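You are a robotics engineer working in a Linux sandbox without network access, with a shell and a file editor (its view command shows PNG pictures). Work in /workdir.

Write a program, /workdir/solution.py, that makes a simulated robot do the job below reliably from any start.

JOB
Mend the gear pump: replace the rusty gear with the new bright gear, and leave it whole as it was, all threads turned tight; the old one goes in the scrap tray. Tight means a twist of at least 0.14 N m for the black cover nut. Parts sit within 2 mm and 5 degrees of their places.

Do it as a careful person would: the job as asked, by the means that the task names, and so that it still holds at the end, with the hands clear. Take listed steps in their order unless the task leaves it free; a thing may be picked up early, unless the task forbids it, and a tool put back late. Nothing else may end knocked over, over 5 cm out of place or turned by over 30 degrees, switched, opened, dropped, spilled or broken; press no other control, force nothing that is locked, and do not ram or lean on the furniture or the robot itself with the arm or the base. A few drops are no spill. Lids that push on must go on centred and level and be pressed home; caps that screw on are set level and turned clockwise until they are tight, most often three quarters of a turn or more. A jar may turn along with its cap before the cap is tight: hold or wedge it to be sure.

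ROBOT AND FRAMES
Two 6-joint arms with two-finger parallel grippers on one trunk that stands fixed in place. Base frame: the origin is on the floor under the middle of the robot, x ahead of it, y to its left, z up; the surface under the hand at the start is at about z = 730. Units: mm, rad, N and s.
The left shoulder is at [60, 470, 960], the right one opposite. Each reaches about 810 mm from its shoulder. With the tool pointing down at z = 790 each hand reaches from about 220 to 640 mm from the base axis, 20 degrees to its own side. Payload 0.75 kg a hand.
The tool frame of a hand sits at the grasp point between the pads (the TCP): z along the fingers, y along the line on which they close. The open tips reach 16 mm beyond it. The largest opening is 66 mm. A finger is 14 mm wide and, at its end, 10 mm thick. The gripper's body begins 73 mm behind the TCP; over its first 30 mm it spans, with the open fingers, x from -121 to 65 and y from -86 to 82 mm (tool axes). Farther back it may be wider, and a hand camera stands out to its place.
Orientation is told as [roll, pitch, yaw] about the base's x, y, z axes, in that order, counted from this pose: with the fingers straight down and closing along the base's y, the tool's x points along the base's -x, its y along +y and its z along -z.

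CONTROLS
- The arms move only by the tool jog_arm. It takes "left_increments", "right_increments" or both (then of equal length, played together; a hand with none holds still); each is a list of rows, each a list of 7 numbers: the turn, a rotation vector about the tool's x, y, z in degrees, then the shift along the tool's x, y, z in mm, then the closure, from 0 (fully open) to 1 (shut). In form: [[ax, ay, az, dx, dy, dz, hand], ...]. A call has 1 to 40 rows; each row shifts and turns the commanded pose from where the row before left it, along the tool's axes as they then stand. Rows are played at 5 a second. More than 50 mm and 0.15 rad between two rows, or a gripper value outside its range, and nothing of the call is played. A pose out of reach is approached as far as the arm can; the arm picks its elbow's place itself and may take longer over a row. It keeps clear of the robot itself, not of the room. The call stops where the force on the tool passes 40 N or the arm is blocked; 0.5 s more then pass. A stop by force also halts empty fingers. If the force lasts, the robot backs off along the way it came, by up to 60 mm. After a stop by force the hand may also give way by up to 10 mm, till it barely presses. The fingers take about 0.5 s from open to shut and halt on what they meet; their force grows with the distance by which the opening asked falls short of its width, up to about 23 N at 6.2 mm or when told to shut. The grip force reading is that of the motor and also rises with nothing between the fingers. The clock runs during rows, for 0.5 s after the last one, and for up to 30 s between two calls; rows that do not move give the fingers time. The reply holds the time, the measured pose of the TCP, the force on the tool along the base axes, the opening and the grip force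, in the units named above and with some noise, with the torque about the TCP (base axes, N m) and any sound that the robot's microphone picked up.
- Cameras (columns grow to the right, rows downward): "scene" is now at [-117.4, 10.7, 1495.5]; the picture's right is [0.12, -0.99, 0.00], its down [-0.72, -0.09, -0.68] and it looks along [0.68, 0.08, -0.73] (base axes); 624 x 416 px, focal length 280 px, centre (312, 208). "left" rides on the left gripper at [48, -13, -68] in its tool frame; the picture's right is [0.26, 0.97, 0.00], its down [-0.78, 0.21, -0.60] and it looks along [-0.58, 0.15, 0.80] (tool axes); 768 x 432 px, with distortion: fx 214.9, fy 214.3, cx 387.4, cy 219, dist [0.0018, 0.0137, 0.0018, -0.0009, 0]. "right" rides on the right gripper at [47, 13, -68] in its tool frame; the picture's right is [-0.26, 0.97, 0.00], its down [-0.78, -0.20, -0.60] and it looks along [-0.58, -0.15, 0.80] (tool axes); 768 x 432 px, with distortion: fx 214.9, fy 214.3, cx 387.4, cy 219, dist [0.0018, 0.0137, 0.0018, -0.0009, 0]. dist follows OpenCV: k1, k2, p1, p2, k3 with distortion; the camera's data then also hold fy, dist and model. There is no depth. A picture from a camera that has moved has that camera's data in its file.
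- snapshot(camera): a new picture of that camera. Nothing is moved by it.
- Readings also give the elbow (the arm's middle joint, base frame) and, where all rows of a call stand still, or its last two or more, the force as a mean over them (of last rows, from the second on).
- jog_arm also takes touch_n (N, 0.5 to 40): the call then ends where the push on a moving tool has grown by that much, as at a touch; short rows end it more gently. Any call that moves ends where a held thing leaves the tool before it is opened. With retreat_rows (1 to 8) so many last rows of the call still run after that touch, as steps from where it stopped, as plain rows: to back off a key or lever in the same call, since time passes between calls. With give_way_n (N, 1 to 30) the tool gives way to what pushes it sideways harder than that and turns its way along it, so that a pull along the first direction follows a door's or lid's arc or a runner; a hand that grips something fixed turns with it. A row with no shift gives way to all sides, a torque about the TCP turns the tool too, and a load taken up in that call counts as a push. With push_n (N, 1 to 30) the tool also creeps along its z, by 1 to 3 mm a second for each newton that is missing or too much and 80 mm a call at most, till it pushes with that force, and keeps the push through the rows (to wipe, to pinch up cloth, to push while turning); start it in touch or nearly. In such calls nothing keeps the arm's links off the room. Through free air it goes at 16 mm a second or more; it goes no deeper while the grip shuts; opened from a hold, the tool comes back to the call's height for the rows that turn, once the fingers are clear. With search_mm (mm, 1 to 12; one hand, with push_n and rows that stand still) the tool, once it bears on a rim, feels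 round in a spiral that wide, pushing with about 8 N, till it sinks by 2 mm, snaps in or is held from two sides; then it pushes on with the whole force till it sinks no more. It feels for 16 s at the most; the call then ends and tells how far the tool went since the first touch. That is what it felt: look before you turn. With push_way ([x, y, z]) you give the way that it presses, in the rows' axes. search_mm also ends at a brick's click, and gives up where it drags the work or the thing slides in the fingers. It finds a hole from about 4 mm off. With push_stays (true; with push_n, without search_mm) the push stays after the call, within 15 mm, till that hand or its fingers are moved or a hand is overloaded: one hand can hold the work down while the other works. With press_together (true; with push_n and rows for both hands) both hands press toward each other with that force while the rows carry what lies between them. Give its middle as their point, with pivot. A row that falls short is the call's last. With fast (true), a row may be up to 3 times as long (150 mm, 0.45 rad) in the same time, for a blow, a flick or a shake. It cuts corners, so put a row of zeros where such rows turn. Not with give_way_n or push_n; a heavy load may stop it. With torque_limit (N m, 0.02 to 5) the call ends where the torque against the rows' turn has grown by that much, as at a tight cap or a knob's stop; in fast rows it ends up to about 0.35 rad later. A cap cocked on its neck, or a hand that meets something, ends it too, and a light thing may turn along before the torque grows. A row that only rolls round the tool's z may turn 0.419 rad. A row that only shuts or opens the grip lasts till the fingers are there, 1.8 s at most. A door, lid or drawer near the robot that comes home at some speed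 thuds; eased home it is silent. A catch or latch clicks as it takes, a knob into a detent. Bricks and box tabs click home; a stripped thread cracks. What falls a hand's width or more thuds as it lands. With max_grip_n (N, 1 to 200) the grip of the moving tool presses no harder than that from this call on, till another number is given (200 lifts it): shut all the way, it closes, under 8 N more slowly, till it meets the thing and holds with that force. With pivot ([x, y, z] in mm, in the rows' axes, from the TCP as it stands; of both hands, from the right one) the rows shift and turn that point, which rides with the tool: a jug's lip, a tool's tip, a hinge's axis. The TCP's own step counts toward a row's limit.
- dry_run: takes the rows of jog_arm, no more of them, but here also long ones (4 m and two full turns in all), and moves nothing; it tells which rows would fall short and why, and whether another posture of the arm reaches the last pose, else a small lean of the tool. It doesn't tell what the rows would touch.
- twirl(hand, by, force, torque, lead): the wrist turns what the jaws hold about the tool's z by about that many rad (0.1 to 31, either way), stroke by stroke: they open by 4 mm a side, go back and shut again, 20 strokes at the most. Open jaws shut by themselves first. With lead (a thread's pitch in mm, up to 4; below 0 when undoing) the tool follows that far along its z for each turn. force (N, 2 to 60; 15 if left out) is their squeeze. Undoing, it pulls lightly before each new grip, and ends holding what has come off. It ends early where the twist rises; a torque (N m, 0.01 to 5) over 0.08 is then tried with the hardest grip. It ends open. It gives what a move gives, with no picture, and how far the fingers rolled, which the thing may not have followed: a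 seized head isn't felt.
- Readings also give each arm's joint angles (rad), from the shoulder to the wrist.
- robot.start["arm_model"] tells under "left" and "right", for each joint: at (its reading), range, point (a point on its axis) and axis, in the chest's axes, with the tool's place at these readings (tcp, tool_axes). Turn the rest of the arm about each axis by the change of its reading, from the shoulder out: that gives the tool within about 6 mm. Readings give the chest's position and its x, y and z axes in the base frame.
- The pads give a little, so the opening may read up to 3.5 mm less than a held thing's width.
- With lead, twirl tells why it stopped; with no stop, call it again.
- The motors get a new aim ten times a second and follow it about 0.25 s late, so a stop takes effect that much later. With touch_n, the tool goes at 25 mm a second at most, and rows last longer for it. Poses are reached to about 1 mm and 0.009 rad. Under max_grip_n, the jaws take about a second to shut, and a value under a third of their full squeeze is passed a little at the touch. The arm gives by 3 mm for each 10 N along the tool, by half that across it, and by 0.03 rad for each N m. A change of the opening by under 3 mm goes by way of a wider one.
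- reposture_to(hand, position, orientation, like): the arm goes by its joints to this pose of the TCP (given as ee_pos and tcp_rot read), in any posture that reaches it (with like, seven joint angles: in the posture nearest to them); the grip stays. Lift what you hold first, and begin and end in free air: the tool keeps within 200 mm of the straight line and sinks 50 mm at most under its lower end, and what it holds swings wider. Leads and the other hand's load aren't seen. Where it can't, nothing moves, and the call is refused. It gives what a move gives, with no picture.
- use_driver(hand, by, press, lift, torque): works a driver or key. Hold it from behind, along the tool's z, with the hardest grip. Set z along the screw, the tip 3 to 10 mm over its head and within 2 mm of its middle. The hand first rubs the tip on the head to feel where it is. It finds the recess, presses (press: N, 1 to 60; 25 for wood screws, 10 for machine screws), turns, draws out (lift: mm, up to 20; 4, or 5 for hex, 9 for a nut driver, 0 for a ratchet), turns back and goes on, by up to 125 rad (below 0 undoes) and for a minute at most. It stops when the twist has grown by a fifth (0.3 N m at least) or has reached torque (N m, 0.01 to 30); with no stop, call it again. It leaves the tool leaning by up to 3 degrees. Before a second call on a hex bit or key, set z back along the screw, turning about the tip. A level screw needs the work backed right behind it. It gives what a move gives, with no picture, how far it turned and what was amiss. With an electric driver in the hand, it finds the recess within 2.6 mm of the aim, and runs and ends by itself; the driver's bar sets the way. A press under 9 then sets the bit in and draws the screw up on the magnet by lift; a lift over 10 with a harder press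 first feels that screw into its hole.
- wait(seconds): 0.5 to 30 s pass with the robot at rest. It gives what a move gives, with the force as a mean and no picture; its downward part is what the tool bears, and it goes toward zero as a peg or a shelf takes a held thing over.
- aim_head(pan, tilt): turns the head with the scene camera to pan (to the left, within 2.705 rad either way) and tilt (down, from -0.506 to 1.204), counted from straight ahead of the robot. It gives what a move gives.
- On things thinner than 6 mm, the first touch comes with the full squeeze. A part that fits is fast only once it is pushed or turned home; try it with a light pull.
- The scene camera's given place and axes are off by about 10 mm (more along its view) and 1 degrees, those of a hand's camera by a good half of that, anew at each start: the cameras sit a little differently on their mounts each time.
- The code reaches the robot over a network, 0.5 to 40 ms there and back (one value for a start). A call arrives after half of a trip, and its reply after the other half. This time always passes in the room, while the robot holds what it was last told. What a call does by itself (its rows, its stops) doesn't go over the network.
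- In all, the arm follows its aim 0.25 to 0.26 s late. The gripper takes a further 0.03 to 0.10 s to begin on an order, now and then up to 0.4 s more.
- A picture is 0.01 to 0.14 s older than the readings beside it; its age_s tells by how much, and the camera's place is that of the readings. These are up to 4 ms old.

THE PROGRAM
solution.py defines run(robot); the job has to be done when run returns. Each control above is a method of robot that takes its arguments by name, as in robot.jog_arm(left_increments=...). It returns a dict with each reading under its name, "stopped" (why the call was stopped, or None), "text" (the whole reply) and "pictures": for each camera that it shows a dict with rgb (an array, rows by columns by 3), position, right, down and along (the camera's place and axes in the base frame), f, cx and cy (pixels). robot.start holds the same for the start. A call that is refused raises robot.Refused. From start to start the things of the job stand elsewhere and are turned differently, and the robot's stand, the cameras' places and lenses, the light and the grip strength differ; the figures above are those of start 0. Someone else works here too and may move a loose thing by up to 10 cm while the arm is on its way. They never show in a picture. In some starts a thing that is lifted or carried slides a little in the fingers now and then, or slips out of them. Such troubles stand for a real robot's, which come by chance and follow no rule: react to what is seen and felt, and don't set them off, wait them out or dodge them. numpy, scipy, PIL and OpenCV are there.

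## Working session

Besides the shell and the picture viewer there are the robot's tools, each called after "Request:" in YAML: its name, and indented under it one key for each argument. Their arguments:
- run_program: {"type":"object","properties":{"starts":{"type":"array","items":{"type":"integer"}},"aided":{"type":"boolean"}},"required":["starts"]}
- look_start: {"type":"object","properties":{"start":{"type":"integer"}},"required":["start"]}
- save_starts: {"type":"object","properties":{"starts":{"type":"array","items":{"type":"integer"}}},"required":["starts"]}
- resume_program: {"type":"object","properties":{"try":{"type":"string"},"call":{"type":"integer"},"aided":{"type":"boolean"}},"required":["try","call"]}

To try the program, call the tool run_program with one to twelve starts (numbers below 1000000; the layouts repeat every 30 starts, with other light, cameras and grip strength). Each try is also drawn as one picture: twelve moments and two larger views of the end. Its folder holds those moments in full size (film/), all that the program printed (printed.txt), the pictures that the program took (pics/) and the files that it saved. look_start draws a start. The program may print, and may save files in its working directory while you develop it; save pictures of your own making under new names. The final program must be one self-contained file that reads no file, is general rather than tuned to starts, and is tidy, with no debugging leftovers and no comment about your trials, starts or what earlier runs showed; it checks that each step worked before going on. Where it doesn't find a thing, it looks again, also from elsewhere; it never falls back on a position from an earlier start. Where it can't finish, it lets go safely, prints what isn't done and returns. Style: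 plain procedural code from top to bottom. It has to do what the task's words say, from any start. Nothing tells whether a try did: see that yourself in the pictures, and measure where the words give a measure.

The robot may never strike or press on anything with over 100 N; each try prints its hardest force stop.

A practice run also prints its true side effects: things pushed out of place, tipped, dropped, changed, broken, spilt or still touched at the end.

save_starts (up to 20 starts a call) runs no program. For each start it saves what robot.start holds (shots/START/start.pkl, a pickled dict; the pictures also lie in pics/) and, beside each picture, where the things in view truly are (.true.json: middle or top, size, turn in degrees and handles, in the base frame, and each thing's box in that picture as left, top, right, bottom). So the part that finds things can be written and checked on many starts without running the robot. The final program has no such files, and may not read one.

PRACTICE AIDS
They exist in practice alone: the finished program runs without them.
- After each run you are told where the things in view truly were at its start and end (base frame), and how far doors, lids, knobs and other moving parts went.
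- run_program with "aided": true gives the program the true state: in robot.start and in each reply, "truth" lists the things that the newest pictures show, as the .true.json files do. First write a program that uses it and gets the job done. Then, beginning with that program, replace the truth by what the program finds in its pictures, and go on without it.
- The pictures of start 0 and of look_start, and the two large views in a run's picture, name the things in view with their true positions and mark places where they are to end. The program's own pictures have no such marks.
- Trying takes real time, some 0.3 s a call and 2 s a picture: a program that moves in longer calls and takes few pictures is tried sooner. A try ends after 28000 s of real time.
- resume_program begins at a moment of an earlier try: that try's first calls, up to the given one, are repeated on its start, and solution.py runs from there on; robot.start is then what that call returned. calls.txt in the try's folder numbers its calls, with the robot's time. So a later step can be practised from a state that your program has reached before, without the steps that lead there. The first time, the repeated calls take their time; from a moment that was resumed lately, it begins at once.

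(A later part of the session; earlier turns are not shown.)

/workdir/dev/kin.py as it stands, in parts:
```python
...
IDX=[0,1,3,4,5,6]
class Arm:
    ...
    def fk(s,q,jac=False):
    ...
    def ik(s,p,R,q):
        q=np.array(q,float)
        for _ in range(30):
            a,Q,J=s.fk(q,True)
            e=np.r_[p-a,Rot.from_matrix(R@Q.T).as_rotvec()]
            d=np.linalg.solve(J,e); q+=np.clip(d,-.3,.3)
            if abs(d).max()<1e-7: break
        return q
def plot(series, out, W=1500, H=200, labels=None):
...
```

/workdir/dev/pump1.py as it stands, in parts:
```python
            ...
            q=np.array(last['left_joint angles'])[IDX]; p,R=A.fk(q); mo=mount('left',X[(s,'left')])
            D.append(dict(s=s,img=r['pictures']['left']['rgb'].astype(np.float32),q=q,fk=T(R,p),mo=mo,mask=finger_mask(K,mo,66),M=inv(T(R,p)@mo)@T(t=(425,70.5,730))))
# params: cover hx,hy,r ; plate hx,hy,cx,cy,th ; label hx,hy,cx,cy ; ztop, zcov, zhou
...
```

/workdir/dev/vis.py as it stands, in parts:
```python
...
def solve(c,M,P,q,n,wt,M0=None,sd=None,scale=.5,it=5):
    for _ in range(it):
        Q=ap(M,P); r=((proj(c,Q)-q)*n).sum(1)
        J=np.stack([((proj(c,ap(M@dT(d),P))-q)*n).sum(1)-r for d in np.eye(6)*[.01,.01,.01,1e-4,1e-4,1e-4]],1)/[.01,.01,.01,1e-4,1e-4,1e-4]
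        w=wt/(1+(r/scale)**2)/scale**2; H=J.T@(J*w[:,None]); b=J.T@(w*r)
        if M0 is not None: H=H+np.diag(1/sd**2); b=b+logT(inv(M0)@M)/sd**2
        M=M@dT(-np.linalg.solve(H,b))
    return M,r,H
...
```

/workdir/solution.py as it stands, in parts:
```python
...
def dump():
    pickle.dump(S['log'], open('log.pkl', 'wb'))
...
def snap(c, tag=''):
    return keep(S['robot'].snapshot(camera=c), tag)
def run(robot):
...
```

View /tmp/a.png

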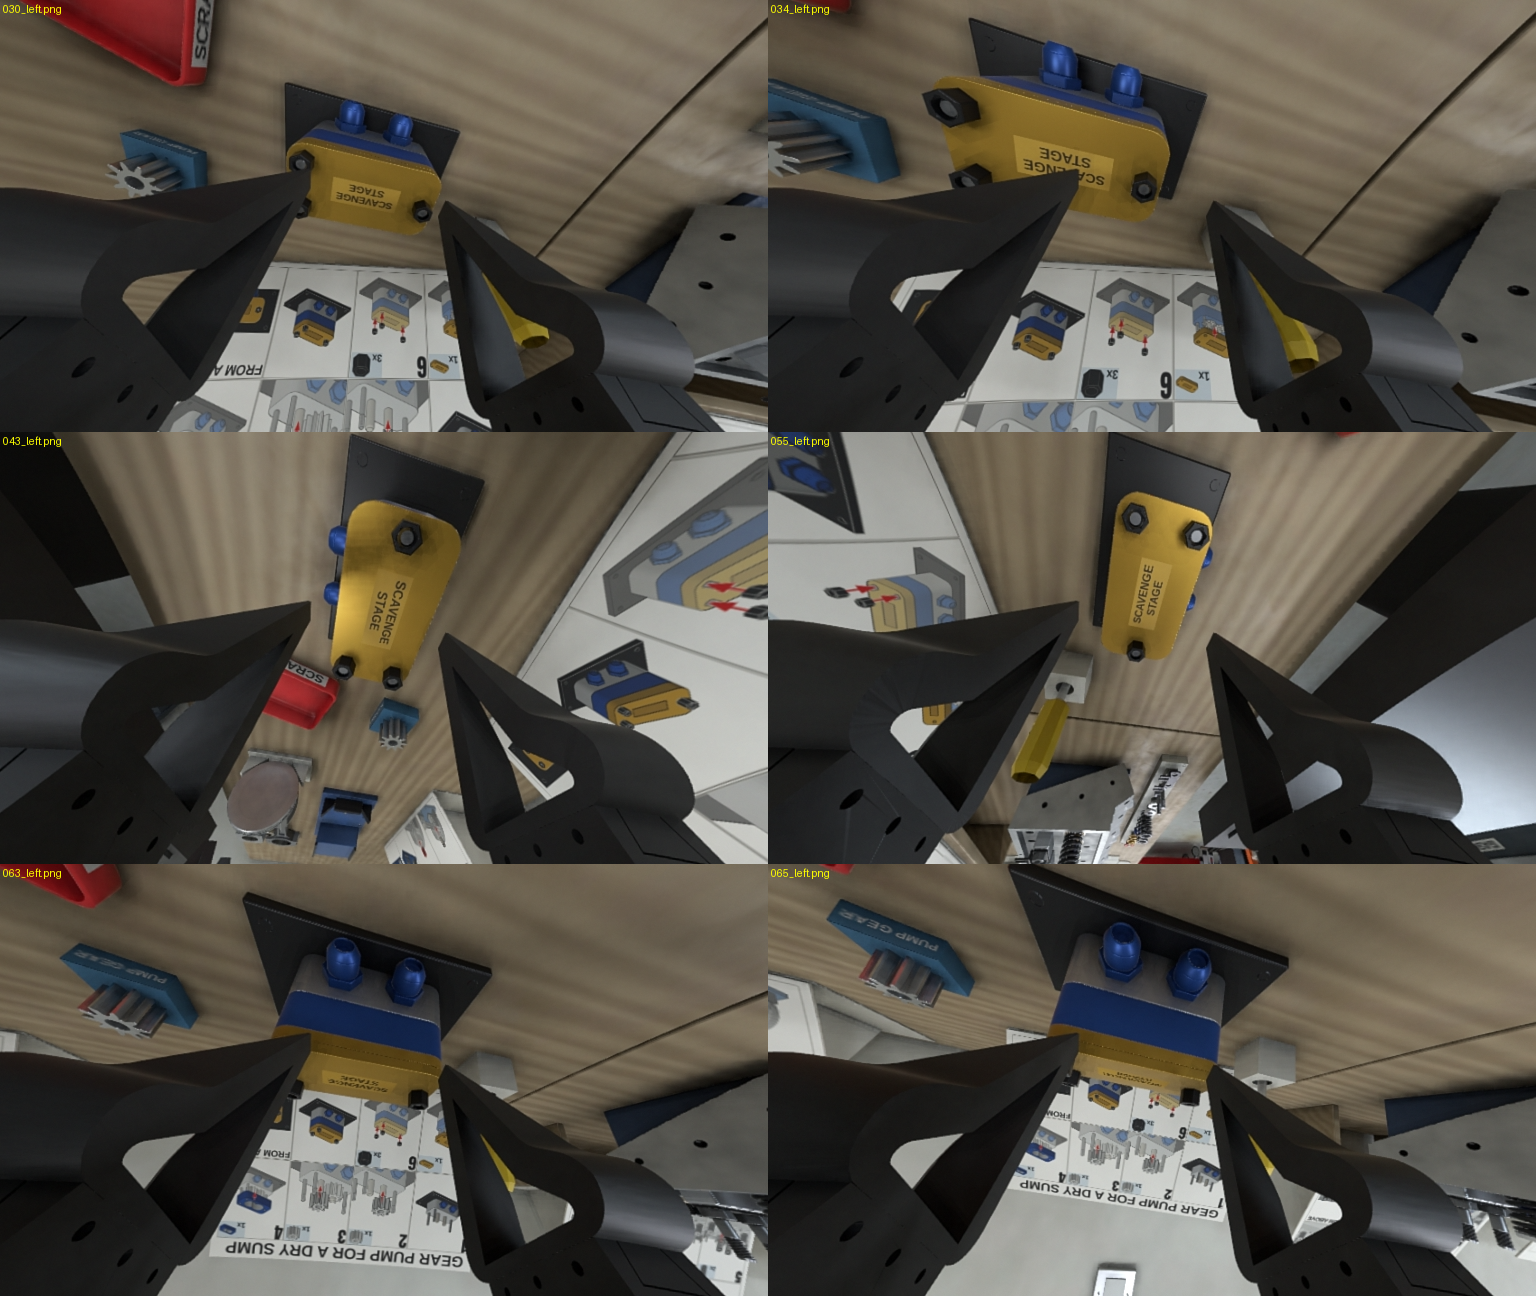

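```bash
cd /workdir && head -c 1200 runs/005_start0/calls.txt; cat dev/e2.py dev/e4.py; ls runs/005_start0 runs/007_start0
```

```text
1 1.6 s jog_arm
2 3.5 s jog_arm
3 4.6 s wait
4 5.6 s wait
5 6.7 s wait
6 7.7 s wait
7 8.4 s jog_arm
8 9.2 s jog_arm
9 9.9 s jog_arm
10 10.7 s jog_arm
11 11.4 s jog_arm
12 12.2 s jog_arm
13 12.9 s jog_arm
14 13.7 s jog_arm
15 14.4 s jog_arm
16 15.2 s jog_arm
17 15.9 s jog_arm
18 16.7 s jog_arm
19 17.4 s jog_arm
20 18.2 s jog_arm
21 18.9 s jog_arm
22 19.7 s jog_arm
23 20.4 s jog_arm
24 21.2 s jog_arm
25 21.9 s jog_arm
26 22.7 s jog_arm
27 23.4 s jog_arm
28 24.2 s jog_arm
29 24.9 s jog_arm
30 25.6 s jog_arm
31 26.4 s jog_arm
32 27.1 s jog_arm
33 27.9 s jog_arm
34 28.6 s jog_arm
35 29.4 s jog_arm
36 30.1 s jog_arm
37 31.0 s jog_arm
38 31.7 s jog_arm
39 32.5 s jog_arm
40 33.2 s jog_arm
41 34.0 s jog_arm
42 34.7 s jog_arm
43 35.5 s jog_arm
44 36.2 s jog_arm
45 37.0 s jog_arm
46 37.7 s jog_arm
47 38.5 s jog_arm
48 39.2 s jog_arm
49 40.0 s jog_arm
50 40.7 s jog_arm
51 41.5 s jog_arm
52 42.2 s jog_arm
53 43.0 s jog_arm
54 43.7 s jog_arm
55 44.5 s jog_arm
56 45.2 s jog_arm
57 46.7 s wait
58 48.3 s wait
59 49.8 s wait
60 50.5 s jog_arm
61 51.3 s jog_arm
62 52.0 s jog_arm
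63 52.8 s jog_arm
64 53.5 s jog_arm
65 54.3 s jog_arm
66 55.0 s jog_arm
67 55.8 s jog_arm
68 56.5 s jog_arm
69 57.3 s jog_adef run(robot):
    init(robot)
    keep(robot.start,'start')
    move('right', [330, -230, 1000], R0, 0.0)
    P=np.array([425, 85, 900.])
    def mv(p,R=None,tag='',**k):
        r=move('left', p, R, tag=tag, **k); r['cmd']=(S['left']['p'].copy(), S['left']['R'].copy())
    mv(P, R0)
    for i in range(4):
        r=keep(robot.wait(seconds=0.5),'wait'); r['cmd']=(S['left']['p'].copy(), S['left']['R'].copy()); print(r['left_ee_pos'], r['left_joint angles'], r['left_ft_force'])
    for ax in range(3):
        for d in [2]*15+[-2]*25+[2]*10:
            P[ax]+=d*(1 if ax<2 else 1.5); mv(P,tag='ax%d'%ax)
        for i in range(3):
            r=keep(robot.wait(seconds=1.0),'wait'); r['cmd']=(S['left']['p'].copy(), S['left']['R'].copy()); print(r['left_ee_pos'], r['left_joint angles'], r['left_ft_force'])
    a=np.zeros(3)
    for ax in range(3):
        for d in [1]*5+[-1]*10+[1]*5:
            a[ax]+=np.radians(d)*0.7; mv(P,rot_of(a),tag='r%d'%ax)
    dump()
def run(robot):
    init(robot)
    keep(robot.start,'start')
    P=np.array([425, 60, 890.])
    def mv(p,R=None,tag='',**k):
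        r=move('left', p, R, tag=tag, **k); r['cmd']=(S['left']['p'].copy(), S['left']['R'].copy())
    u=np.array([.665,-.747,0]); t=np.array([.747,.665,0])
    mv(P-20*u-10*t, R0)
    for i in range(10):
        mv(P,tag='rep',hold=2); mv(P-20*u-10*t,tag='back')
    for i in range(30): mv(P+.3*i*(u+t),tag='tiny')
    P=P+9*(u+t)
    for i in range(10): mv(P,tag='zero')
    for i in range(30): mv(P-.5*i*(u+t),tag='tinyb')
    dump()
runs/005_start0:
calls.txt
film
film.png
log.pkl
pics
printed.txt
solution.py

runs/007_start0:
calls.txt
film
film.png
log.pkl
pics
printed.txt
solution.py
```

```bash
cd /workdir && cat > /tmp/t.py <<'E'
import sys; sys.path.insert(0,'dev')
from kin import *
np.set_printoptions(precision=4,suppress=True,linewidth=200)
L=pickle.load(open('runs/005_start0/log.pkl','rb')); A=Arm(L[0][1],'left')
B=[];Tq=[];Q=[];Fs=[]
for t,r in L:
    if 'cmd' not in r: continue
    q=np.array(r['left_joint angles'])[IDX]; qc=A.ik(*r['cmd'],q); p,R,J=A.fk(q,True); J[:3]/=1000
    w=np.r_[r['left_ft_force'],r['left_wrist_torque']]; B.append(qc-q); Tq.append(J.T@w); Q.append(q); Fs.append(w)
B=np.array(B);Tq=np.array(Tq)
for j in range(6):
    k=np.polyfit(Tq[:,j],B[:,j],1); print(j,k,np.std(B[:,j]-np.polyval(k,Tq[:,j])),Tq[:,j].min(),Tq[:,j].max())
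plot([[B[:,j],np.polyval(np.polyfit(Tq[:,j],B[:,j],1),Tq[:,j])] for j in range(6)],'/tmp/a.png',H=170)
print(L[10][1]['text'])
E
python3 /tmp/t.py
```

```text
0 [-0.0032 -0.0006] 0.0026699344069524627 -0.7975156163447973 0.7922635256322796
1 [ 0.005  -0.0181] 0.01771690071506254 -1.7120359335628064 2.2685505673481594
2 [-0.0036  0.0024] 0.004651551546064611 -3.4794321237843917 3.648186372218329
3 [0.0013 0.0017] 0.002102870818846341 -0.2970153707677188 0.29545209130751915
4 [ 0.002  -0.0041] 0.0037665342819603303 -2.706794257491203 2.4305316428904047
5 [-0.0586 -0.0026] 0.0030203787924481737 -0.05973436066164141 0.048845519597875295
time: 10.7
left_ee_pos: [430.9, 84.7, 901.3]
left_tcp_rot: [0.002, 0.003, 0.002]
left_ft_force: [-7.5, 8.5, -1.4]
left_wrist_torque: [-0.12, -0.07, 0.04]
left_grip_width: 65.7
left_grasp_force: 0.1
left_joint angles: [0.805, 0.703, 0.0, 1.033, 0.0, 1.408, 0.805]
left_elbow: [226.8, 297.8, 1150.0]
right_ee_pos: [332.9, -226.8, 997.1]
right_tcp_rot: [-0.005, 0.015, 0.0]
right_ft_force: [2.4, 2.0, -0.8]
right_wrist_torque: [-0.09, 0.01, -0.02]
right_grip_width: 66.0
right_grasp_force: 0.0
right_joint angles: [0.726, 0.047, 0.0, 1.728, 0.007, 1.382, 0.723]
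right_elbow: [114.1, -422.7, 1257.8]
left joints allow a turn about the tool's z of: [3.84, -2.269]
chest position: [0.3, -0.1, 959.9]
chest axes: [[1.0, 0.0, 0.0], [0.0, 1.0, 0.0], [0.0, 0.0, 1.0]]
head pan, tilt: [0.12, 0.817]
```

View /tmp/a.png

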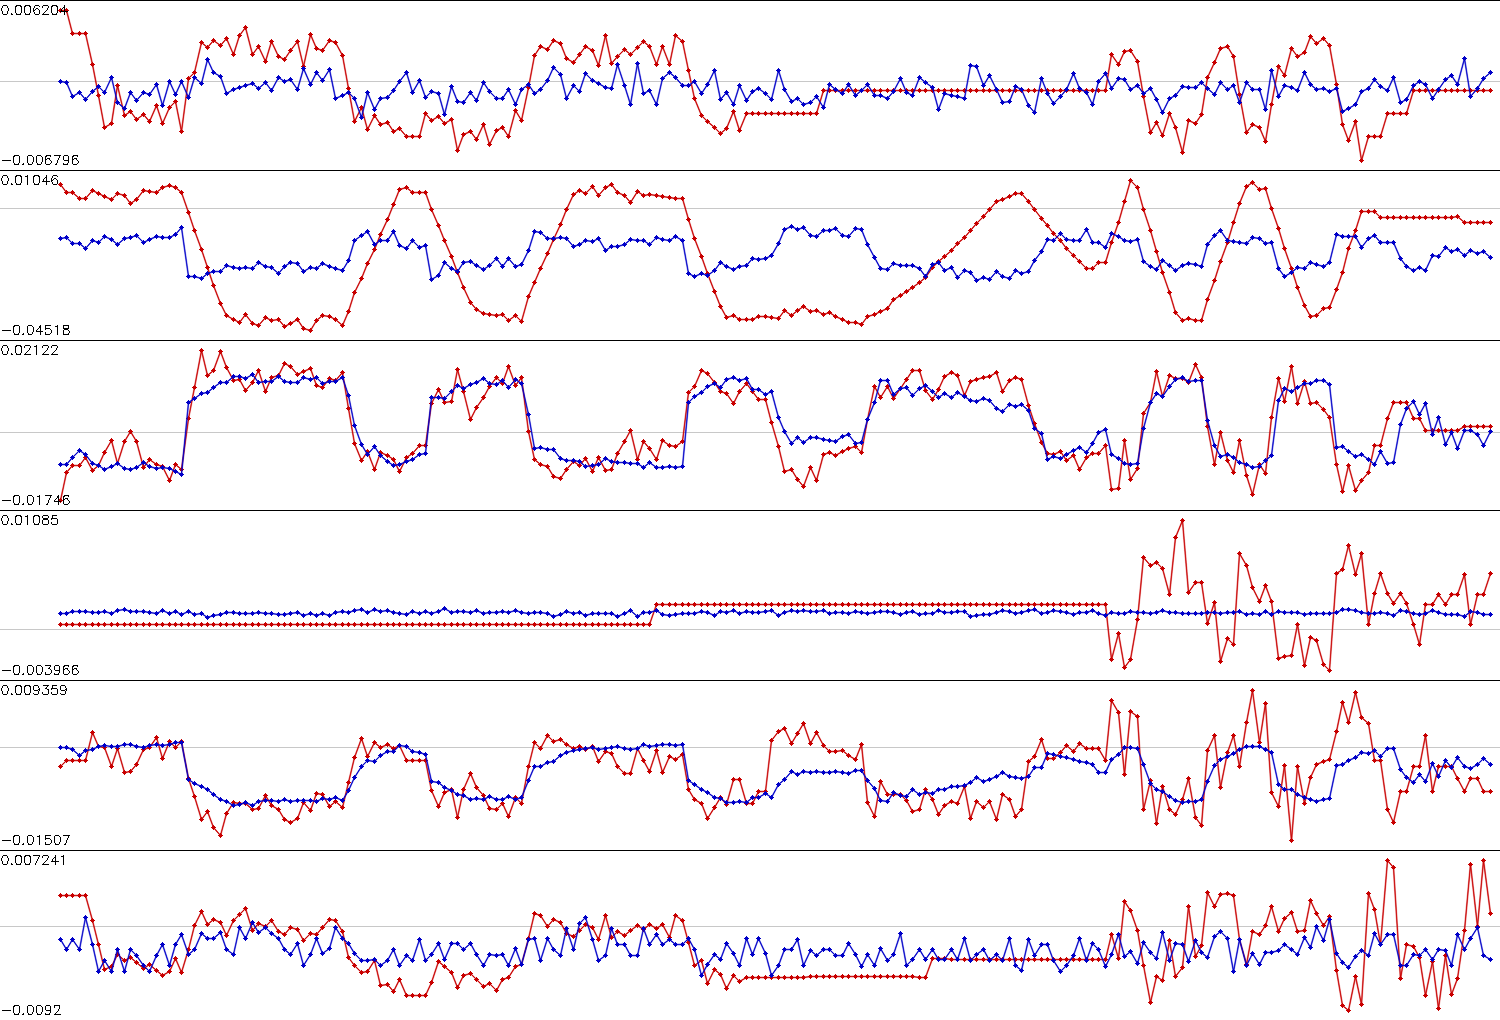

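```bash
mkdir -p /workdir/src && cd /workdir && cat > src/a_base.py <<'E'
"""Swap the rusty gear of the gear pump for the bright one."""
import cv2
import numpy as np
from numpy.linalg import inv, norm
from scipy.ndimage import gaussian_filter1d
from scipy.optimize import least_squares
from scipy.spatial.transform import Rotation as Rot

JOINTS = [0, 1, 3, 4, 5, 6]
OPENING = 66.0
LAG = np.array([0.0, -0.017, 0.002, 0.0, -0.004, 0.0])          # middle of each joint's dead band
PLAY = np.array([0.0035, 0.023, 0.012, 0.003, 0.0055, 0.003])   # and its half width
DOWN = np.diag([-1.0, 1.0, -1.0])

LINK = {}
WORLD = {}
HAND = {'left': {}, 'right': {}}


class Trouble(Exception):
    pass


# ---------------------------------------------------------------- geometry

def frame(place=(0, 0, 0), axes=np.eye(3)):
    m = np.eye(4)
    m[:3, :3], m[:3, 3] = axes, place
    return m


def turn(vector):
    return cv2.Rodrigues(np.asarray(vector, float))[0]


def flat(x, y, z=0.0, yaw=0.0):
    return frame((x, y, z), turn((0, 0, yaw)))


def nudge(six):
    return frame(six[:3], turn(six[3:]))


def six_of(m):
    return np.r_[m[:3, 3], Rot.from_matrix(m[:3, :3]).as_rotvec()]


def put(m, points):
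    return np.asarray(points, float) @ m[:3, :3].T + m[:3, 3]


def yaw_of(m):
    return np.arctan2(-m[0, 1], m[1, 1])


def wrap(angle, period=2 * np.pi):
    return (angle + period / 2) % period - period / 2


def gap(goal, now):
    """Shift and turn, in base axes, that take one pose to another."""
    return np.r_[goal[:3, 3] - now[:3, 3], Rot.from_matrix(goal[:3, :3] @ now[:3, :3].T).as_rotvec()]


def shifted(m, by):
    return frame(by) @ m


def hand_pose(place, yaw):
    return frame(place, turn((0, 0, yaw)) @ DOWN)


# ---------------------------------------------------------------- arms

def call(name, **args):
    reply = getattr(LINK['robot'], name)(**args)
    note(reply)
    return reply


def note(reply):
    for h, hand in HAND.items():
        if h + '_joint angles' in reply:
            hand['q'] = np.array(reply[h + '_joint angles'])[JOINTS]
            hand['width'] = reply[h + '_grip_width']
            hand['squeeze'] = reply[h + '_grasp_force']
            hand['force'] = np.array(reply[h + '_ft_force'])
            hand['torque'] = np.array(reply[h + '_wrist_torque'])


def set_up(robot):
    LINK['robot'] = robot
    WORLD.clear()
    start = robot.start
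    chest = frame(start['chest position'], np.array(start['chest axes']).T)
    note(start)
    for h, hand in HAND.items():
        model = start['arm_model'][h]
        axes = np.array(model['axis'])[JOINTS] @ chest[:3, :3].T
        hand.update(at=np.array(model['at'])[JOINTS], range=np.array(model['range'])[JOINTS],
                    points=put(chest, np.array(model['point'])[JOINTS]), axes=axes / norm(axes, axis=1)[:, None],
                    rest=chest @ frame(model['tcp'], Rot.from_matrix(np.array(model['tool_axes']).T).as_matrix()),
                    offsets=np.zeros(6), fix=np.eye(4), lag=LAG.copy(), way=np.zeros(6), closure=0.0, views=[])
        hand['aim'] = hand['q'].copy()


def forward(h, q, slopes=False):
    hand, m, axes, points = HAND[h], np.eye(4), [], []
    for axis, point, angle in zip(hand['axes'], hand['points'], q - hand['at']):
        axes.append(m[:3, :3] @ axis)
        points.append(put(m, point))
        r = turn(axis * angle)
        m = m @ frame(point - r @ point, r)
    m = m @ hand['rest']
    if slopes:
        return m, np.vstack([np.cross(axes, m[:3, 3] - np.array(points)).T, np.array(axes).T])
    return m


def tool(h):
    """Where the hand truly is."""
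    hand = HAND[h]
    return hand['fix'] @ forward(h, hand['q'] + hand['offsets'])


def joints_for(h, pose, near):
    """Joint readings at which the hand is truly at this pose, or None."""
    hand = HAND[h]
    goal, q = inv(hand['fix']) @ pose, near + hand['offsets']
    for _ in range(40):
        now, slopes = forward(h, q, True)
        step = np.linalg.lstsq(slopes, gap(goal, now), rcond=None)[0]
        q = q + step * min(1.0, 0.25 / (abs(step).max() + 1e-12))
        if abs(step).max() < 1e-5:
            q = q - hand['offsets']
            return q if (q > hand['range'][:, 0] + 0.03).all() and (q < hand['range'][:, 1] - 0.03).all() else None
    return None


def play(h, aims, closure=None, rest=1, **options):
    """Send the motors through these joint aims."""
    hand = HAND[h]
    if closure is not None:
        hand['closure'] = float(np.clip(closure, 0, 1))
    rows, marks, before = [], [], hand['aim']
    for aim in list(aims) + [aims[-1] if len(aims) else before] * rest:
        whole = six_of(inv(forward(h, before)) @ forward(h, aim))
        parts = int(max(norm(whole[:3]) / 46, norm(whole[3:]) / 0.14)) + 1
        for mark in np.linspace(before, aim, parts + 1)[1:]:
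            step = six_of(inv(forward(h, marks[-1] if marks else before)) @ forward(h, mark))
            rows.append([float(v) for v in (*np.degrees(step[3:]), *step[:3], hand['closure'])])
            marks.append(mark)
        before = aim
    for k in range(0, len(rows), 40):
        reply = call('jog_arm', **{h + '_increments': rows[k:k + 40]}, **options)
        if reply['stopped']:
            lose_aim(h)
            return reply['stopped']
        hand['aim'] = marks[k:k + 40][-1]
    return None


def lose_aim(h):
    hand = HAND[h]
    hand['aim'], hand['way'] = hand['q'].copy(), np.zeros(6)


def glide(h, *poses, step=30.0, learn=True, **options):
    """Move in straight lines through true poses, leading each joint by its dead band."""
    hand = HAND[h]
    now, q, aim, way, aims = tool(h), hand['q'].copy(), hand['aim'].copy(), hand['way'].copy(), []
    run = np.zeros(6)
    for pose in poses:
        whole = gap(pose, now)
        parts = int(max(norm(whole[:3]) / step, norm(whole[3:]) / min(0.12, step * 0.006))) + 1
        for k in range(1, parts + 1):
            part = whole * k / parts
            goal = joints_for(h, frame(now[:3, 3] + part[:3], turn(part[3:]) @ now[:3, :3]), q)
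            if goal is None:
                raise Trouble('the %s hand cannot reach %s' % (h, pose[:3, 3].round()))
            moves = abs(goal - q) > 0.0012
            sign = np.where(moves, np.sign(goal - q), way)
            run = np.where(sign == way, run, 0) + abs(goal - q) * moves
            way, q = sign, np.where(moves, goal, q)
            aim = np.where(moves, goal + hand['lag'] + way * PLAY, aim)
            aims.append(aim)
        now = pose
    hand['way'] = way
    stopped = play(h, aims, **options)
    if learn and not stopped:
        hand['lag'] = np.where(run > 0.012, hand['aim'] - hand['q'] - way * PLAY, hand['lag'])
    return stopped


def trim(h, error, allowed):
    """One small step against an error, sparing the joints that have a wide dead band."""
    hand = HAND[h]
    slopes = forward(h, hand['q'] + hand['offsets'], True)[1] / allowed[:, None]
    for used in ([0, 4, 5], [0, 3, 4, 5], [0, 2, 3, 4, 5], [0, 1, 2, 3, 4, 5]):
        step = np.zeros(6)
        step[used] = np.linalg.lstsq(slopes[:, used], error / allowed, rcond=None)[0]
        if abs(slopes @ step - error / allowed).max() < 0.7:
            break
    moves = abs(slopes * step).max(0) > 0.35
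    way = np.where(moves, np.sign(step), hand['way'])
    extra = np.where(way == hand['way'], 0.2 * hand.get('stuck', 0), 0.85 * abs(way - hand['way'])) * way * PLAY
    before, hand['way'] = hand['q'], way
    stopped = play(h, [hand['aim'] + moves * (step + extra)], rest=1)
    hand['stuck'] = moves & (hand['q'] == before) & (abs(step) > 0.0015)
    return stopped


def settle(h, pose, across=0.5, along=1.5, tilt=0.008, tries=6):
    allowed = np.array([across, across, along, tilt, tilt, tilt])
    HAND[h]['stuck'] = 0
    for _ in range(tries):
        error = gap(pose, tool(h))
        if abs(error / allowed).max() < 1:
            return True
        if trim(h, error, allowed):
            return False
    return abs(gap(pose, tool(h)) / allowed).max() < 1


def jaws(h, width, rest=3, **options):
    play(h, [], closure=1 - width / OPENING, rest=rest, **options)
    return HAND[h]['width']

E
cat > src/b_see.py <<'E'

# ---------------------------------------------------------------- pictures

def snap(camera):
    picture = call('snapshot', camera=camera)['pictures'][camera]
    return dict(picture, image=np.asarray(picture['rgb'], np.float32))


def project(picture, points):
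    depth = np.maximum(points[..., 2], 1e-3)
    x, y = points[..., 0] / depth, points[..., 1] / depth
    k1, k2, p1, p2, k3 = picture.get('dist', np.zeros(5))
    r2 = np.minimum(x * x + y * y, 9)
    s = 1 + r2 * (k1 + r2 * (k2 + r2 * k3))
    return np.stack([picture['f'] * (x * s + 2 * p1 * x * y + p2 * (r2 + 2 * x * x)) + picture['cx'],
                     picture.get('fy', picture['f']) * (y * s + p1 * (r2 + 2 * y * y) + 2 * p2 * x * y) + picture['cy']], -1)


def sample(image, pixels):
    spots = pixels.reshape(-1, 2).astype(np.float32)
    count = len(spots)
    spots = np.vstack([spots, np.zeros((-count % 1000, 2), np.float32)]).reshape(-1, 1000, 2)
    values = cv2.remap(image, spots[..., 0], spots[..., 1], cv2.INTER_LINEAR, borderMode=cv2.BORDER_REPLICATE)
    return values.reshape(spots.shape[0] * 1000, -1)[:count].reshape(pixels.shape[:-1] + image.shape[2:])


def clear_of(mask, pixels, border=5):
    ok = ((pixels > border) & (pixels < np.array(mask.shape[::-1]) - border - 1)).all(-1)
    index = pixels.round().astype(int) * ok[..., None]
    return ok & (mask[index[..., 1], index[..., 0]] == 0)


def blot(mask, picture, points):
    """Mark the outline of a convex thing, given in the camera's axes."""
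    points = points[points[:, 2] > 0.25 * np.hypot(points[:, 0], points[:, 1])]
    if len(points) > 2:
        cv2.fillConvexPoly(mask, cv2.convexHull(project(picture, points).round().astype(np.int32)), 1)


def plan_view(picture, view, centre, half, scale):
    """The picture laid on the level plane through a point: rows run along x, columns along y."""
    ticks = np.arange(-half, half + scale / 2, scale)
    grid = np.stack(np.meshgrid(ticks, ticks, [0.0], indexing='ij'), -1)[:, :, 0] + centre
    points = put(view, grid)
    pixels = project(picture, points)
    seen = (points[..., 2] > 0.3 * norm(points[..., :2], axis=-1)) & clear_of(picture['hidden'], pixels, 2)
    return sample(picture['image'], pixels), seen, grid


def soft(x):
    return 1 / (1 + np.exp(-np.clip(x, -30, 30)))


def gold(c):
    return soft(((np.minimum(c[..., 0], 1.3 * c[..., 1]) - c[..., 2]) / (c[..., 0] + 12) - 0.5) / 0.04)


def blue(c):
    return soft(((c[..., 2] - c[..., 0]) / (c[..., 2] + 12) - 0.35) / 0.05)


def brighter(a, b, ratio, spread):
    return soft((a.sum(-1) / (b.sum(-1) + 10) - ratio) / spread)


EDGES = {
    'gold': lambda inner, outer: gold(inner) * (1 - gold(outer)),
    'blue': lambda inner, outer: blue(inner) * (1 - blue(outer)),
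    'dark': lambda inner, outer: brighter(outer, inner, 1.35, 0.08),
    'label': lambda inner, outer: 2 * gold(inner) * gold(outer) * brighter(inner, outer, 1.03, 0.02),
    'plate': lambda inner, outer: (soft((outer[..., 0] / (inner[..., 0] + 3) - 1.25) / 0.08)
                                   * (1 - gold(outer)) * (1 - blue(inner)) * (1 - blue(outer))),
}


def rounded_box(half_x, half_y, radius, step=3.5):
    """Points round a rectangle with round corners, and their outward normals."""
    points, normals = [], []
    for k, (corner, side) in enumerate(zip(((1, 1), (-1, 1), (-1, -1), (1, -1)), ((0, 1), (-1, 0), (0, -1), (1, 0)))):
        angles = (k + (np.arange(6 if radius else 0) + 0.5) / 6) * np.pi / 2
        normals.append(np.c_[np.cos(angles), np.sin(angles)])
        points.append(np.multiply(corner, (half_x - radius, half_y - radius)) + radius * normals[-1])
        length = (half_y if k % 2 else half_x) - max(radius, 1.5)
        along = np.linspace(-length, length, int(2 * length / step) + 2)
        points.append(np.multiply(side, (half_x, half_y)) + np.outer(along, (-side[1], side[0])))
        normals.append(np.tile(side, (len(along), 1)))
    return np.vstack(points), np.vstack(normals)


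def circle(radius, centre=(0, 0), count=16):
    angles = np.arange(count) * 2 * np.pi / count
    normals = np.c_[np.cos(angles), np.sin(angles)]
    return np.asarray(centre)[:2] + radius * normals, normals


def prism(shape, low, high):
    points = shape[0]
    return np.vstack([np.c_[points, np.full(len(points), z)] for z in (low, high)])


def silhouette(shape, low, high, eye):
    """Outline of an upright prism seen from above: points, tangents and outward directions."""
    points, normals = shape
    near = ((eye[:2] - points) * normals).sum(1) > 0
    return (np.c_[points, np.where(near, low, high)], np.c_[-normals[:, 1], normals[:, 0], np.zeros(len(points))],
            np.c_[normals, np.where(near, -1, 1) * (high > low)])


def edge_pixels(picture, view, points, tangents, outward):
    pixels = project(picture, put(view, points))
    along = project(picture, put(view, points + 0.05 * tangents)) - pixels
    normals = np.c_[along[:, 1], -along[:, 0]] / (norm(along, axis=1)[:, None] + 1e-12)
    out = project(picture, put(view, points + 0.05 * outward)) - pixels
    return pixels, normals * np.where((normals * out).sum(1) < 0, -1, 1)[:, None]


def find_edges(image, pixels, normals, reach, kind):
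    steps = np.arange(-reach - 3, reach + 3.01, 0.5)
    across = np.c_[-normals[:, 1], normals[:, 0]]
    lines = pixels[:, None] + steps[None, :, None] * normals[:, None]
    profile = sum(sample(image, lines + k * across[:, None]) for k in (-1, 0, 1)) / 3
    slope = 2 * norm(gaussian_filter1d(profile, 1.4, order=1, axis=1), axis=2)
    middle = slope[:, 6:-6]
    score = ((middle >= slope[:, 5:-7]) & (middle > slope[:, 7:-5])) * np.minimum(middle, 12)
    score = score * EDGES[kind](profile[:, 1:-11], profile[:, 11:-1]) * np.exp(-0.5 * (steps[6:-6] / reach) ** 2)
    best, each = score.argmax(1), np.arange(len(pixels))
    a, b, c = (slope[each, best + k] for k in (5, 6, 7))
    offset = steps[best + 6] + 0.5 * np.clip(0.5 * (a - c) / np.minimum(a - 2 * b + c, -1e-6), -1, 1)
    return pixels + offset[:, None] * normals, score[each, best] > 1.5


def fit_edges(picture, view, model, spread, reaches):
    """Refine a thing's pose in the camera. Gives the pose, its information matrix and the share of edges met."""
    first, tiny = view, np.array([0.01, 0.01, 0.01, 1e-4, 1e-4, 1e-4])
    for reach in reaches:
        found = []
        for kind, lines, mask in model(view):
            pixels, normals = edge_pixels(picture, view, *lines)
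            edges, ok = find_edges(picture['image'], pixels, normals, reach, kind)
            seen = clear_of(mask, pixels) & (put(view, lines[0])[:, 2] > 15)
            found.append((lines[0][seen], edges[seen], normals[seen], (ok & clear_of(picture['hidden'], edges))[seen]))
        points, edges, normals, ok = (np.concatenate(part) for part in zip(*found))
        scale = max(0.4, reach / 5)
        for _ in range(4):
            miss = [((project(picture, put(view @ nudge(d), points)) - edges) * normals).sum(1)
                    for d in (np.zeros(6), *np.diag(tiny))]
            slopes = (np.array(miss[1:]) - miss[0]).T / tiny
            weight = ok / (scale ** 2 + miss[0] ** 2)
            info = slopes.T @ (slopes * weight[:, None])
            pull = slopes.T @ (weight * miss[0]) + six_of(inv(first) @ view) / spread ** 2
            view = view @ nudge(-np.linalg.solve(info + np.diag(1 / spread ** 2), pull))
    met = ok & (abs(miss[0]) < 0.8)
    picture['met'] = (points, edges, met)
    return view, info, met.sum() / max(len(met), 20)


# ---------------------------------------------------------------- the hands' cameras

def finger_lines(width):
    """The three edges of each finger that the hand's camera sees, in the tool's axes."""
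    for side in (-1, 1):
        inner = side * (width / 2 - 0.06)
        yield (8.5, inner + side * 2.08, 15.8), (0.201, side * 0.433, -1), np.arange(2, 34, 1.5), (1, side, 1)
        yield (8.5, inner, 15.8), (-1, 0, 0), np.linspace(2, 7.8, 8), (0, -0.3 * side, 1)
        yield (-1.3, inner, 15.8), (-0.363, side * 0.101, -1), np.arange(3, 44, 2.0), (-1, -side, 0)


def finger_edges(width):
    parts = [(start + np.outer(steps, way), np.tile(way, (len(steps), 1)), np.tile(out, (len(steps), 1)))
             for start, way, steps, out in finger_lines(width)]
    return [np.vstack(part) for part in zip(*parts)]


def hide_fingers(h, picture):
    mask = np.zeros(picture['image'].shape[:2], np.uint8)
    lines, steps = list(finger_lines(HAND[h]['width'])), np.arange(0, 75, 3.0)
    for side, outer, inner in ((-1, lines[0], lines[2]), (1, lines[3], lines[5])):
        points = np.vstack([start + np.outer(steps, way) for start, way, _, _ in (outer, inner)])
        points = put(inv(HAND[h]['mount']), points)
        pixels = project(picture, points[points[:, 2] > 0.3 * norm(points[:, :2], axis=1)])
        pixels = np.vstack([pixels, pixels[0] + (300 * side, 400), pixels[0] + (500 * side, 60)])
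        cv2.fillConvexPoly(mask, cv2.convexHull(pixels.round().astype(np.int32)), 1)
    picture['hidden'] = cv2.dilate(mask, np.ones((7, 7), np.uint8))


def hand_picture(h):
    picture = snap(h)
    hide_fingers(h, picture)
    return picture


def locate_camera(h, shots):
    """Find where the camera sits on the hand from pictures of the fingers at known openings."""
    side = 1 if h == 'left' else -1
    axes = Rot.from_matrix([[0.256 * side, -0.776, -0.577], [0.967, 0.205 * side, 0.153 * side], [0, -0.597, 0.803]])
    usual = frame((46.4, -12.5 * side, -67.6), axes.as_matrix())
    best = np.zeros(3)
    for step, count in ((2.4, 8), (0.8, 3)):
        ticks = np.arange(-count, count + 1) * step
        trials, score = best + np.stack(np.meshgrid(ticks, ticks, ticks), -1).reshape(-1, 3), 0
        for picture, width in shots:
            grey = cv2.GaussianBlur(np.log(picture['image'].mean(2) + 10), (0, 0), 1.5)
            lines = [part[::2] for part in finger_edges(width)]
            normals = edge_pixels(picture, inv(usual), *lines)[1] * (2 + step)
            pixels = project(picture, (lines[0][None] - (usual[:3, 3] + trials)[:, None]) @ usual[:3, :3])
            score = score + np.clip(sample(grey, pixels + normals) - sample(grey, pixels - normals), -0.3, 0.7).mean(1)
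        best = trials[score.argmax()]
    guess = np.r_[best, 0, 0, 0]

    def mount(x):
        return frame(usual[:3, 3] + x[:3], turn(x[3:]) @ usual[:3, :3])

    for reach in (5, 3, 2):
        found = []
        for picture, width in shots:
            lines = finger_edges(width)
            pixels, normals = edge_pixels(picture, inv(mount(guess)), *lines)
            found.append((picture, lines[0], normals, *find_edges(picture['image'], pixels, normals, reach, 'dark')))

        def misses(x):
            return np.concatenate([((project(picture, put(inv(mount(x)), points)) - edges) * normals).sum(1)[ok]
                                   for picture, points, normals, edges, ok in found]
                                  + [0.4 * x / (8, 8, 8, 0.008, 0.008, 0.008)])

        fit = least_squares(misses, guess, loss='cauchy', f_scale=0.4, x_scale=(1, 1, 1, 0.01, 0.01, 0.01))
        guess = fit.x
    HAND[h]['mount'] = HAND[h]['finger mount'] = mount(guess)
    return (abs(fit.fun[:-6]) < 0.8).sum() / sum(len(part[1]) for part in found)


# ---------------------------------------------------------------- the pump
# Its frame lies in the top face of the body, under the middle of the cover, with y towards the single stud.

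TABLE = -47.3
HOUSING_TOP = 28.1
COVER_TOP = 43.7
NUT_HEIGHT = 11.0
STUDS = np.array([(0.0, 45.5), (-17.5, -43.5), (17.5, -43.5)])
OUTLINE = rounded_box(28.85, 55.5, 13)
PLATE = rounded_box(49.8, 84.9, 0, 4.5)
LABEL = rounded_box(10.05, 25.15, 0)


def moved(shape, by):
    return shape[0] + by, shape[1]


def pump_model(picture):
    on = WORLD['on pump']

    def model(view):
        eye, parts = inv(view)[:3, 3], []
        posts = picture['hidden'].copy()
        for stud in STUDS:
            blot(posts, picture, put(view, prism(circle(8.5, stud), COVER_TOP, COVER_TOP + 12)))
        block = posts.copy()
        blot(block, picture, put(view, prism(rounded_box(30.5, 57, 13), TABLE + 8, COVER_TOP)))
        parts.append(('plate', silhouette(moved(PLATE, (-0.15, -0.4)), TABLE, TABLE + 8, eye), block))
        if 'housing' in on:
            lines = silhouette(OUTLINE, 0, HOUSING_TOP, eye)
            parts.append(('blue', [part[lines[0][:, 2] == 0] for part in lines], posts))
        if 'cover' in on:
            parts.append(('gold', silhouette(OUTLINE, HOUSING_TOP, COVER_TOP, eye), posts))
            parts.append(('label', silhouette(moved(LABEL, (0.1, 1.45)), COVER_TOP, COVER_TOP, eye), posts))
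        return parts
    return model


def camera(h):
    return tool(h) @ HAND[h]['mount']


def find_cover(picture, view, centre, half):
    """Middle and direction of the gold patch that has the cover's size, or None."""
    colours, seen, grid = plan_view(picture, view, centre, half, 2.0)
    mask = cv2.morphologyEx(((gold(colours) > 0.5) & seen).astype(np.uint8), cv2.MORPH_OPEN, np.ones((3, 3)))
    best = None
    for contour in cv2.findContours(mask, cv2.RETR_EXTERNAL, cv2.CHAIN_APPROX_NONE)[0]:
        points = grid[contour[:, 0, 1], contour[:, 0, 0], :2].astype(np.float32)
        middle, size, angle = cv2.minAreaRect(points)
        misfit = abs(max(size) - 113) + abs(min(size) - 63)
        if misfit < 50 and cv2.contourArea(points) > 3000 and (best is None or misfit < best[0]):
            best = misfit, flat(*middle, centre[2], wrap(np.radians(angle) + (size[0] > size[1]) * np.pi / 2, np.pi))
    return best and best[1]


def calibrate(h):
    """Fit the arm's joint offsets, the camera's seat and the pump's place to all views of the pump so far."""
    hand, first = HAND[h], WORLD['pump']
    views = hand['views'][:8] + hand['views'][8:][-16:]
    own = h == 'left'

    def pump(x):
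        return first @ flat(*x[12:16]) if own else first

    def misses(x):
        mount = nudge(x[6:12]) @ hand['finger mount']
        parts = [whiten @ six_of(inv(pump(x)) @ forward(h, q + x[:6]) @ mount @ view) for q, view, whiten in views]
        return np.concatenate(parts + [x / spread])

    spread = np.r_[[0.05] * 6, 0.5, 0.3, 0.7, 0.004, 0.004, 0.004, 30, 30, 5, 0.1]
    guess = np.r_[hand['offsets'], six_of(hand['mount'] @ inv(hand['finger mount'])), np.zeros(4)]
    fit = least_squares(misses, guess, loss='soft_l1', f_scale=1.5, x_scale=spread, max_nfev=12, ftol=1e-4)
    hand['offsets'], hand['mount'] = fit.x[:6], nudge(fit.x[6:12]) @ hand['finger mount']
    hand['fix'], WORLD['pump'] = np.eye(4), pump(fit.x)


def look_at_pump(h, rough=False, learn=True):
    """Take a picture and correct the hand's pose by where the pump is seen."""
    hand, picture = HAND[h], hand_picture(h)
    expected = view = inv(camera(h)) @ WORLD['pump']
    if rough:
        cover = find_cover(picture, view, np.array([0, 0, COVER_TOP]), 130)
        if cover is None:
            return None
        view = fit_edges(picture, view @ cover @ flat(0, 0, -COVER_TOP), lambda v: pump_model(picture)(v)[1:3],
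                         np.array([10, 10, 10, 0.06, 0.06, 0.06]), (15, 10, 6, 4, 3))[0]
    view, info, share = fit_edges(picture, view, pump_model(picture), np.array([3, 3, 3, 0.02, 0.02, 0.02]), (7, 4, 2, 2))
    picture['share'] = share
    if share < 0.4:
        return None
    lever = inv(WORLD['pump']) @ tool(h)
    swing = np.eye(6)
    swing[:3, 3:] = np.cross(lever[:3, 3] + (0, 0, 60), np.eye(3)).T
    wobble = swing @ np.diag(np.array([0.3, 0.3, 0.5, 0.002, 0.002, 0.002]) ** 2) @ swing.T
    blur = 4 * inv(info + np.diag(1 / np.array([30, 30, 30, 0.3, 0.3, 0.3]) ** 2))
    if learn:
        hand['views'].append((hand['q'], view, inv(np.linalg.cholesky(blur + wobble))))
        calibrate(h)
    hand['fix'] = np.eye(4)
    seen = six_of(inv(WORLD['pump']) @ camera(h) @ view)
    hand['fix'] = WORLD['pump'] @ inv(nudge(4 * wobble @ np.linalg.solve(4 * wobble + blur, seen))) @ inv(WORLD['pump'])
    picture['view'], picture['seen'] = inv(camera(h)) @ WORLD['pump'], seen
    return picture

E
cat > dev/hook.py <<'E'

# ---- development hook
import pickle, zlib, base64, traceback, time as _time, copy
np.set_printoptions(precision=2, suppress=True, linewidth=200)
LOG = []; COUNT = [0]; NOTES = []
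_call = call
def call(name, **args):
    reply = _call(name, **args); COUNT[0] += 1
    r = {k: v for k, v in reply.items() if k != 'pictures'}
    if reply.get('pictures'):
        r['pictures'] = {c: {k: (cv2.imencode('.png', np.asarray(v))[1] if k == 'rgb' else v) for k, v in p.items()} for c, p in reply['pictures'].items()}
    LOG.append(dict(n=COUNT[0], name=name, args=args, reply=r, stack=[f.name for f in traceback.extract_stack()[-8:-1]],
                    state=pickle.dumps(({h: {k: v for k, v in d.items() if k != 'views'} for h, d in HAND.items()}, WORLD)) if name == 'snapshot' else None,
                    aim={h: HAND[h].get('aim') for h in HAND}, tool={h: tool(h) for h in HAND}))
    return reply
def say(*a):
    NOTES.append('%d: ' % COUNT[0] + ' '.join(str(np.round(x, 2)) if isinstance(x, (float, np.floating)) else str(x) for x in a))
def mark(name):
    pickle.dump((HAND, WORLD, COUNT[0]), open('mark_%s.pkl' % name, 'wb')); say('MARK', name)
def restore(robot, blob):
    hands, world, COUNT[0] = pickle.loads(zlib.decompress(base64.b64decode(blob)))
    LINK['robot'] = robot; WORLD.clear(); WORLD.update(world)
    for h in HAND: HAND[h].clear(); HAND[h].update(hands[h])
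    note(robot.start)
def run(robot):
    t0 = _time.process_time()
    try:
        if RESUME: restore(robot, RESUME)
        main(robot)
    except Exception:
        say(traceback.format_exc()); print(traceback.format_exc()[-600:])
    finally:
        pickle.dump(LOG, open('log.pkl', 'wb')); open('notes.txt', 'w').write('\n'.join(NOTES) + '\n')
        print('calls', COUNT[0], 'cpu', round(_time.process_time() - t0))
E
cat > dev/build.py <<'E'
import sys,glob,zlib,base64,pickle,re
# usage: build.py experiment.py [mark.pkl]
src=''.join(open(f).read() for f in sorted(glob.glob('/workdir/src/*.py')))
src=re.sub(r'#D ','',src).replace('def run(robot)','def job(robot)')
blob=None
if len(sys.argv)>2:
    raw=open(sys.argv[2],'rb').read(); blob=base64.b64encode(zlib.compress(raw)).decode(); print('resume at call',pickle.loads(raw)[2])
open('/workdir/solution.py','w').write(src+open('/workdir/dev/hook.py').read()+'\n'+open(sys.argv[1]).read()+'\nRESUME = %r\n'%blob)
E
cat > src/c_task.py <<'E'

# ---------------------------------------------------------------- getting ready

def scene_picture():
    picture = snap('scene')
    picture['hidden'] = np.zeros(picture['image'].shape[:2], np.uint8)
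    axes = Rot.from_matrix(np.c_[picture['right'], picture['down'], picture['along']]).as_matrix()
    picture['view'] = inv(frame(picture['position'], axes))
    return picture


def on_pump(x, y, z, yaw=0.0):
    """An upright pose of the hand, in the pump's frame."""
    return WORLD['pump'] @ hand_pose((x, y, z), yaw)


def learn_camera(h):
    shots = []
    for width in (14, 40, OPENING):
        jaws(h, width, rest=4)
        shots.append((snap(h), HAND[h]['width']))
    return locate_camera(h, shots)


def get_ready():
    glide('left', hand_pose((300, 260, 960), 0), step=40)
    glide('right', hand_pose((300, -260, 960), 0), step=40)
    picture = scene_picture()
    cover = find_cover(picture, picture['view'], np.array([450, 50, 821.0]), 260)
    WORLD['pump'] = cover @ flat(0, 0, -COVER_TOP)
    WORLD['on pump'] = {'housing', 'cover'}
    #D say('scene pump', six_of(WORLD['pump']))
    glide('left', hand_pose((300, 220, 900), 0))
    share = learn_camera('left')
    #D say('fingers', share, HAND['left']['mount'][:3, 3])
    for k, spot in enumerate([(-35, 0, 140, 0), (-30, 10, 110, -0.8), (-5, 35, 105, -1.57), (-30, 10, 100, 0), (-25, 0, 110, 0.8), (-10, -10, 105, 1.57)]):
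        glide('left', on_pump(*spot))
        picture = look_at_pump('left', rough=k < 3)
        #D say('view', picture and picture['share'], picture and picture['seen'] * [1, 1, 1, 57, 57, 57], np.degrees(HAND['left']['offsets']), six_of(WORLD['pump']))

E
cat > dev/e5.py <<'E'
def main(robot):
    set_up(robot)
    get_ready()
    mark('ready')
    h='left'
    for k in (0,1,2):
        for z in (90,75):
            goal=on_pump(*STUDS[k],z,0.3)
            glide(h,goal,step=15); say('glide',gap(goal,tool(h))*[1,1,1,57,57,57],HAND[h]['lag']*1000)
            for i in range(2):
                ok=settle(h,goal); say('settle',ok,gap(goal,tool(h))*[1,1,1,57,57,57])
                p=look_at_pump(h); say('look',p and p['share'],p and p['seen']*[1,1,1,57,57,57],gap(goal,tool(h))*[1,1,1,57,57,57])
    say(six_of(HAND[h]['mount']@inv(HAND[h]['finger mount']))*[1,1,1,57,57,57])
    mark('end')
E
python3 dev/build.py dev/e5.py && python3 -c "import solution"
```

```text
(no output)
```

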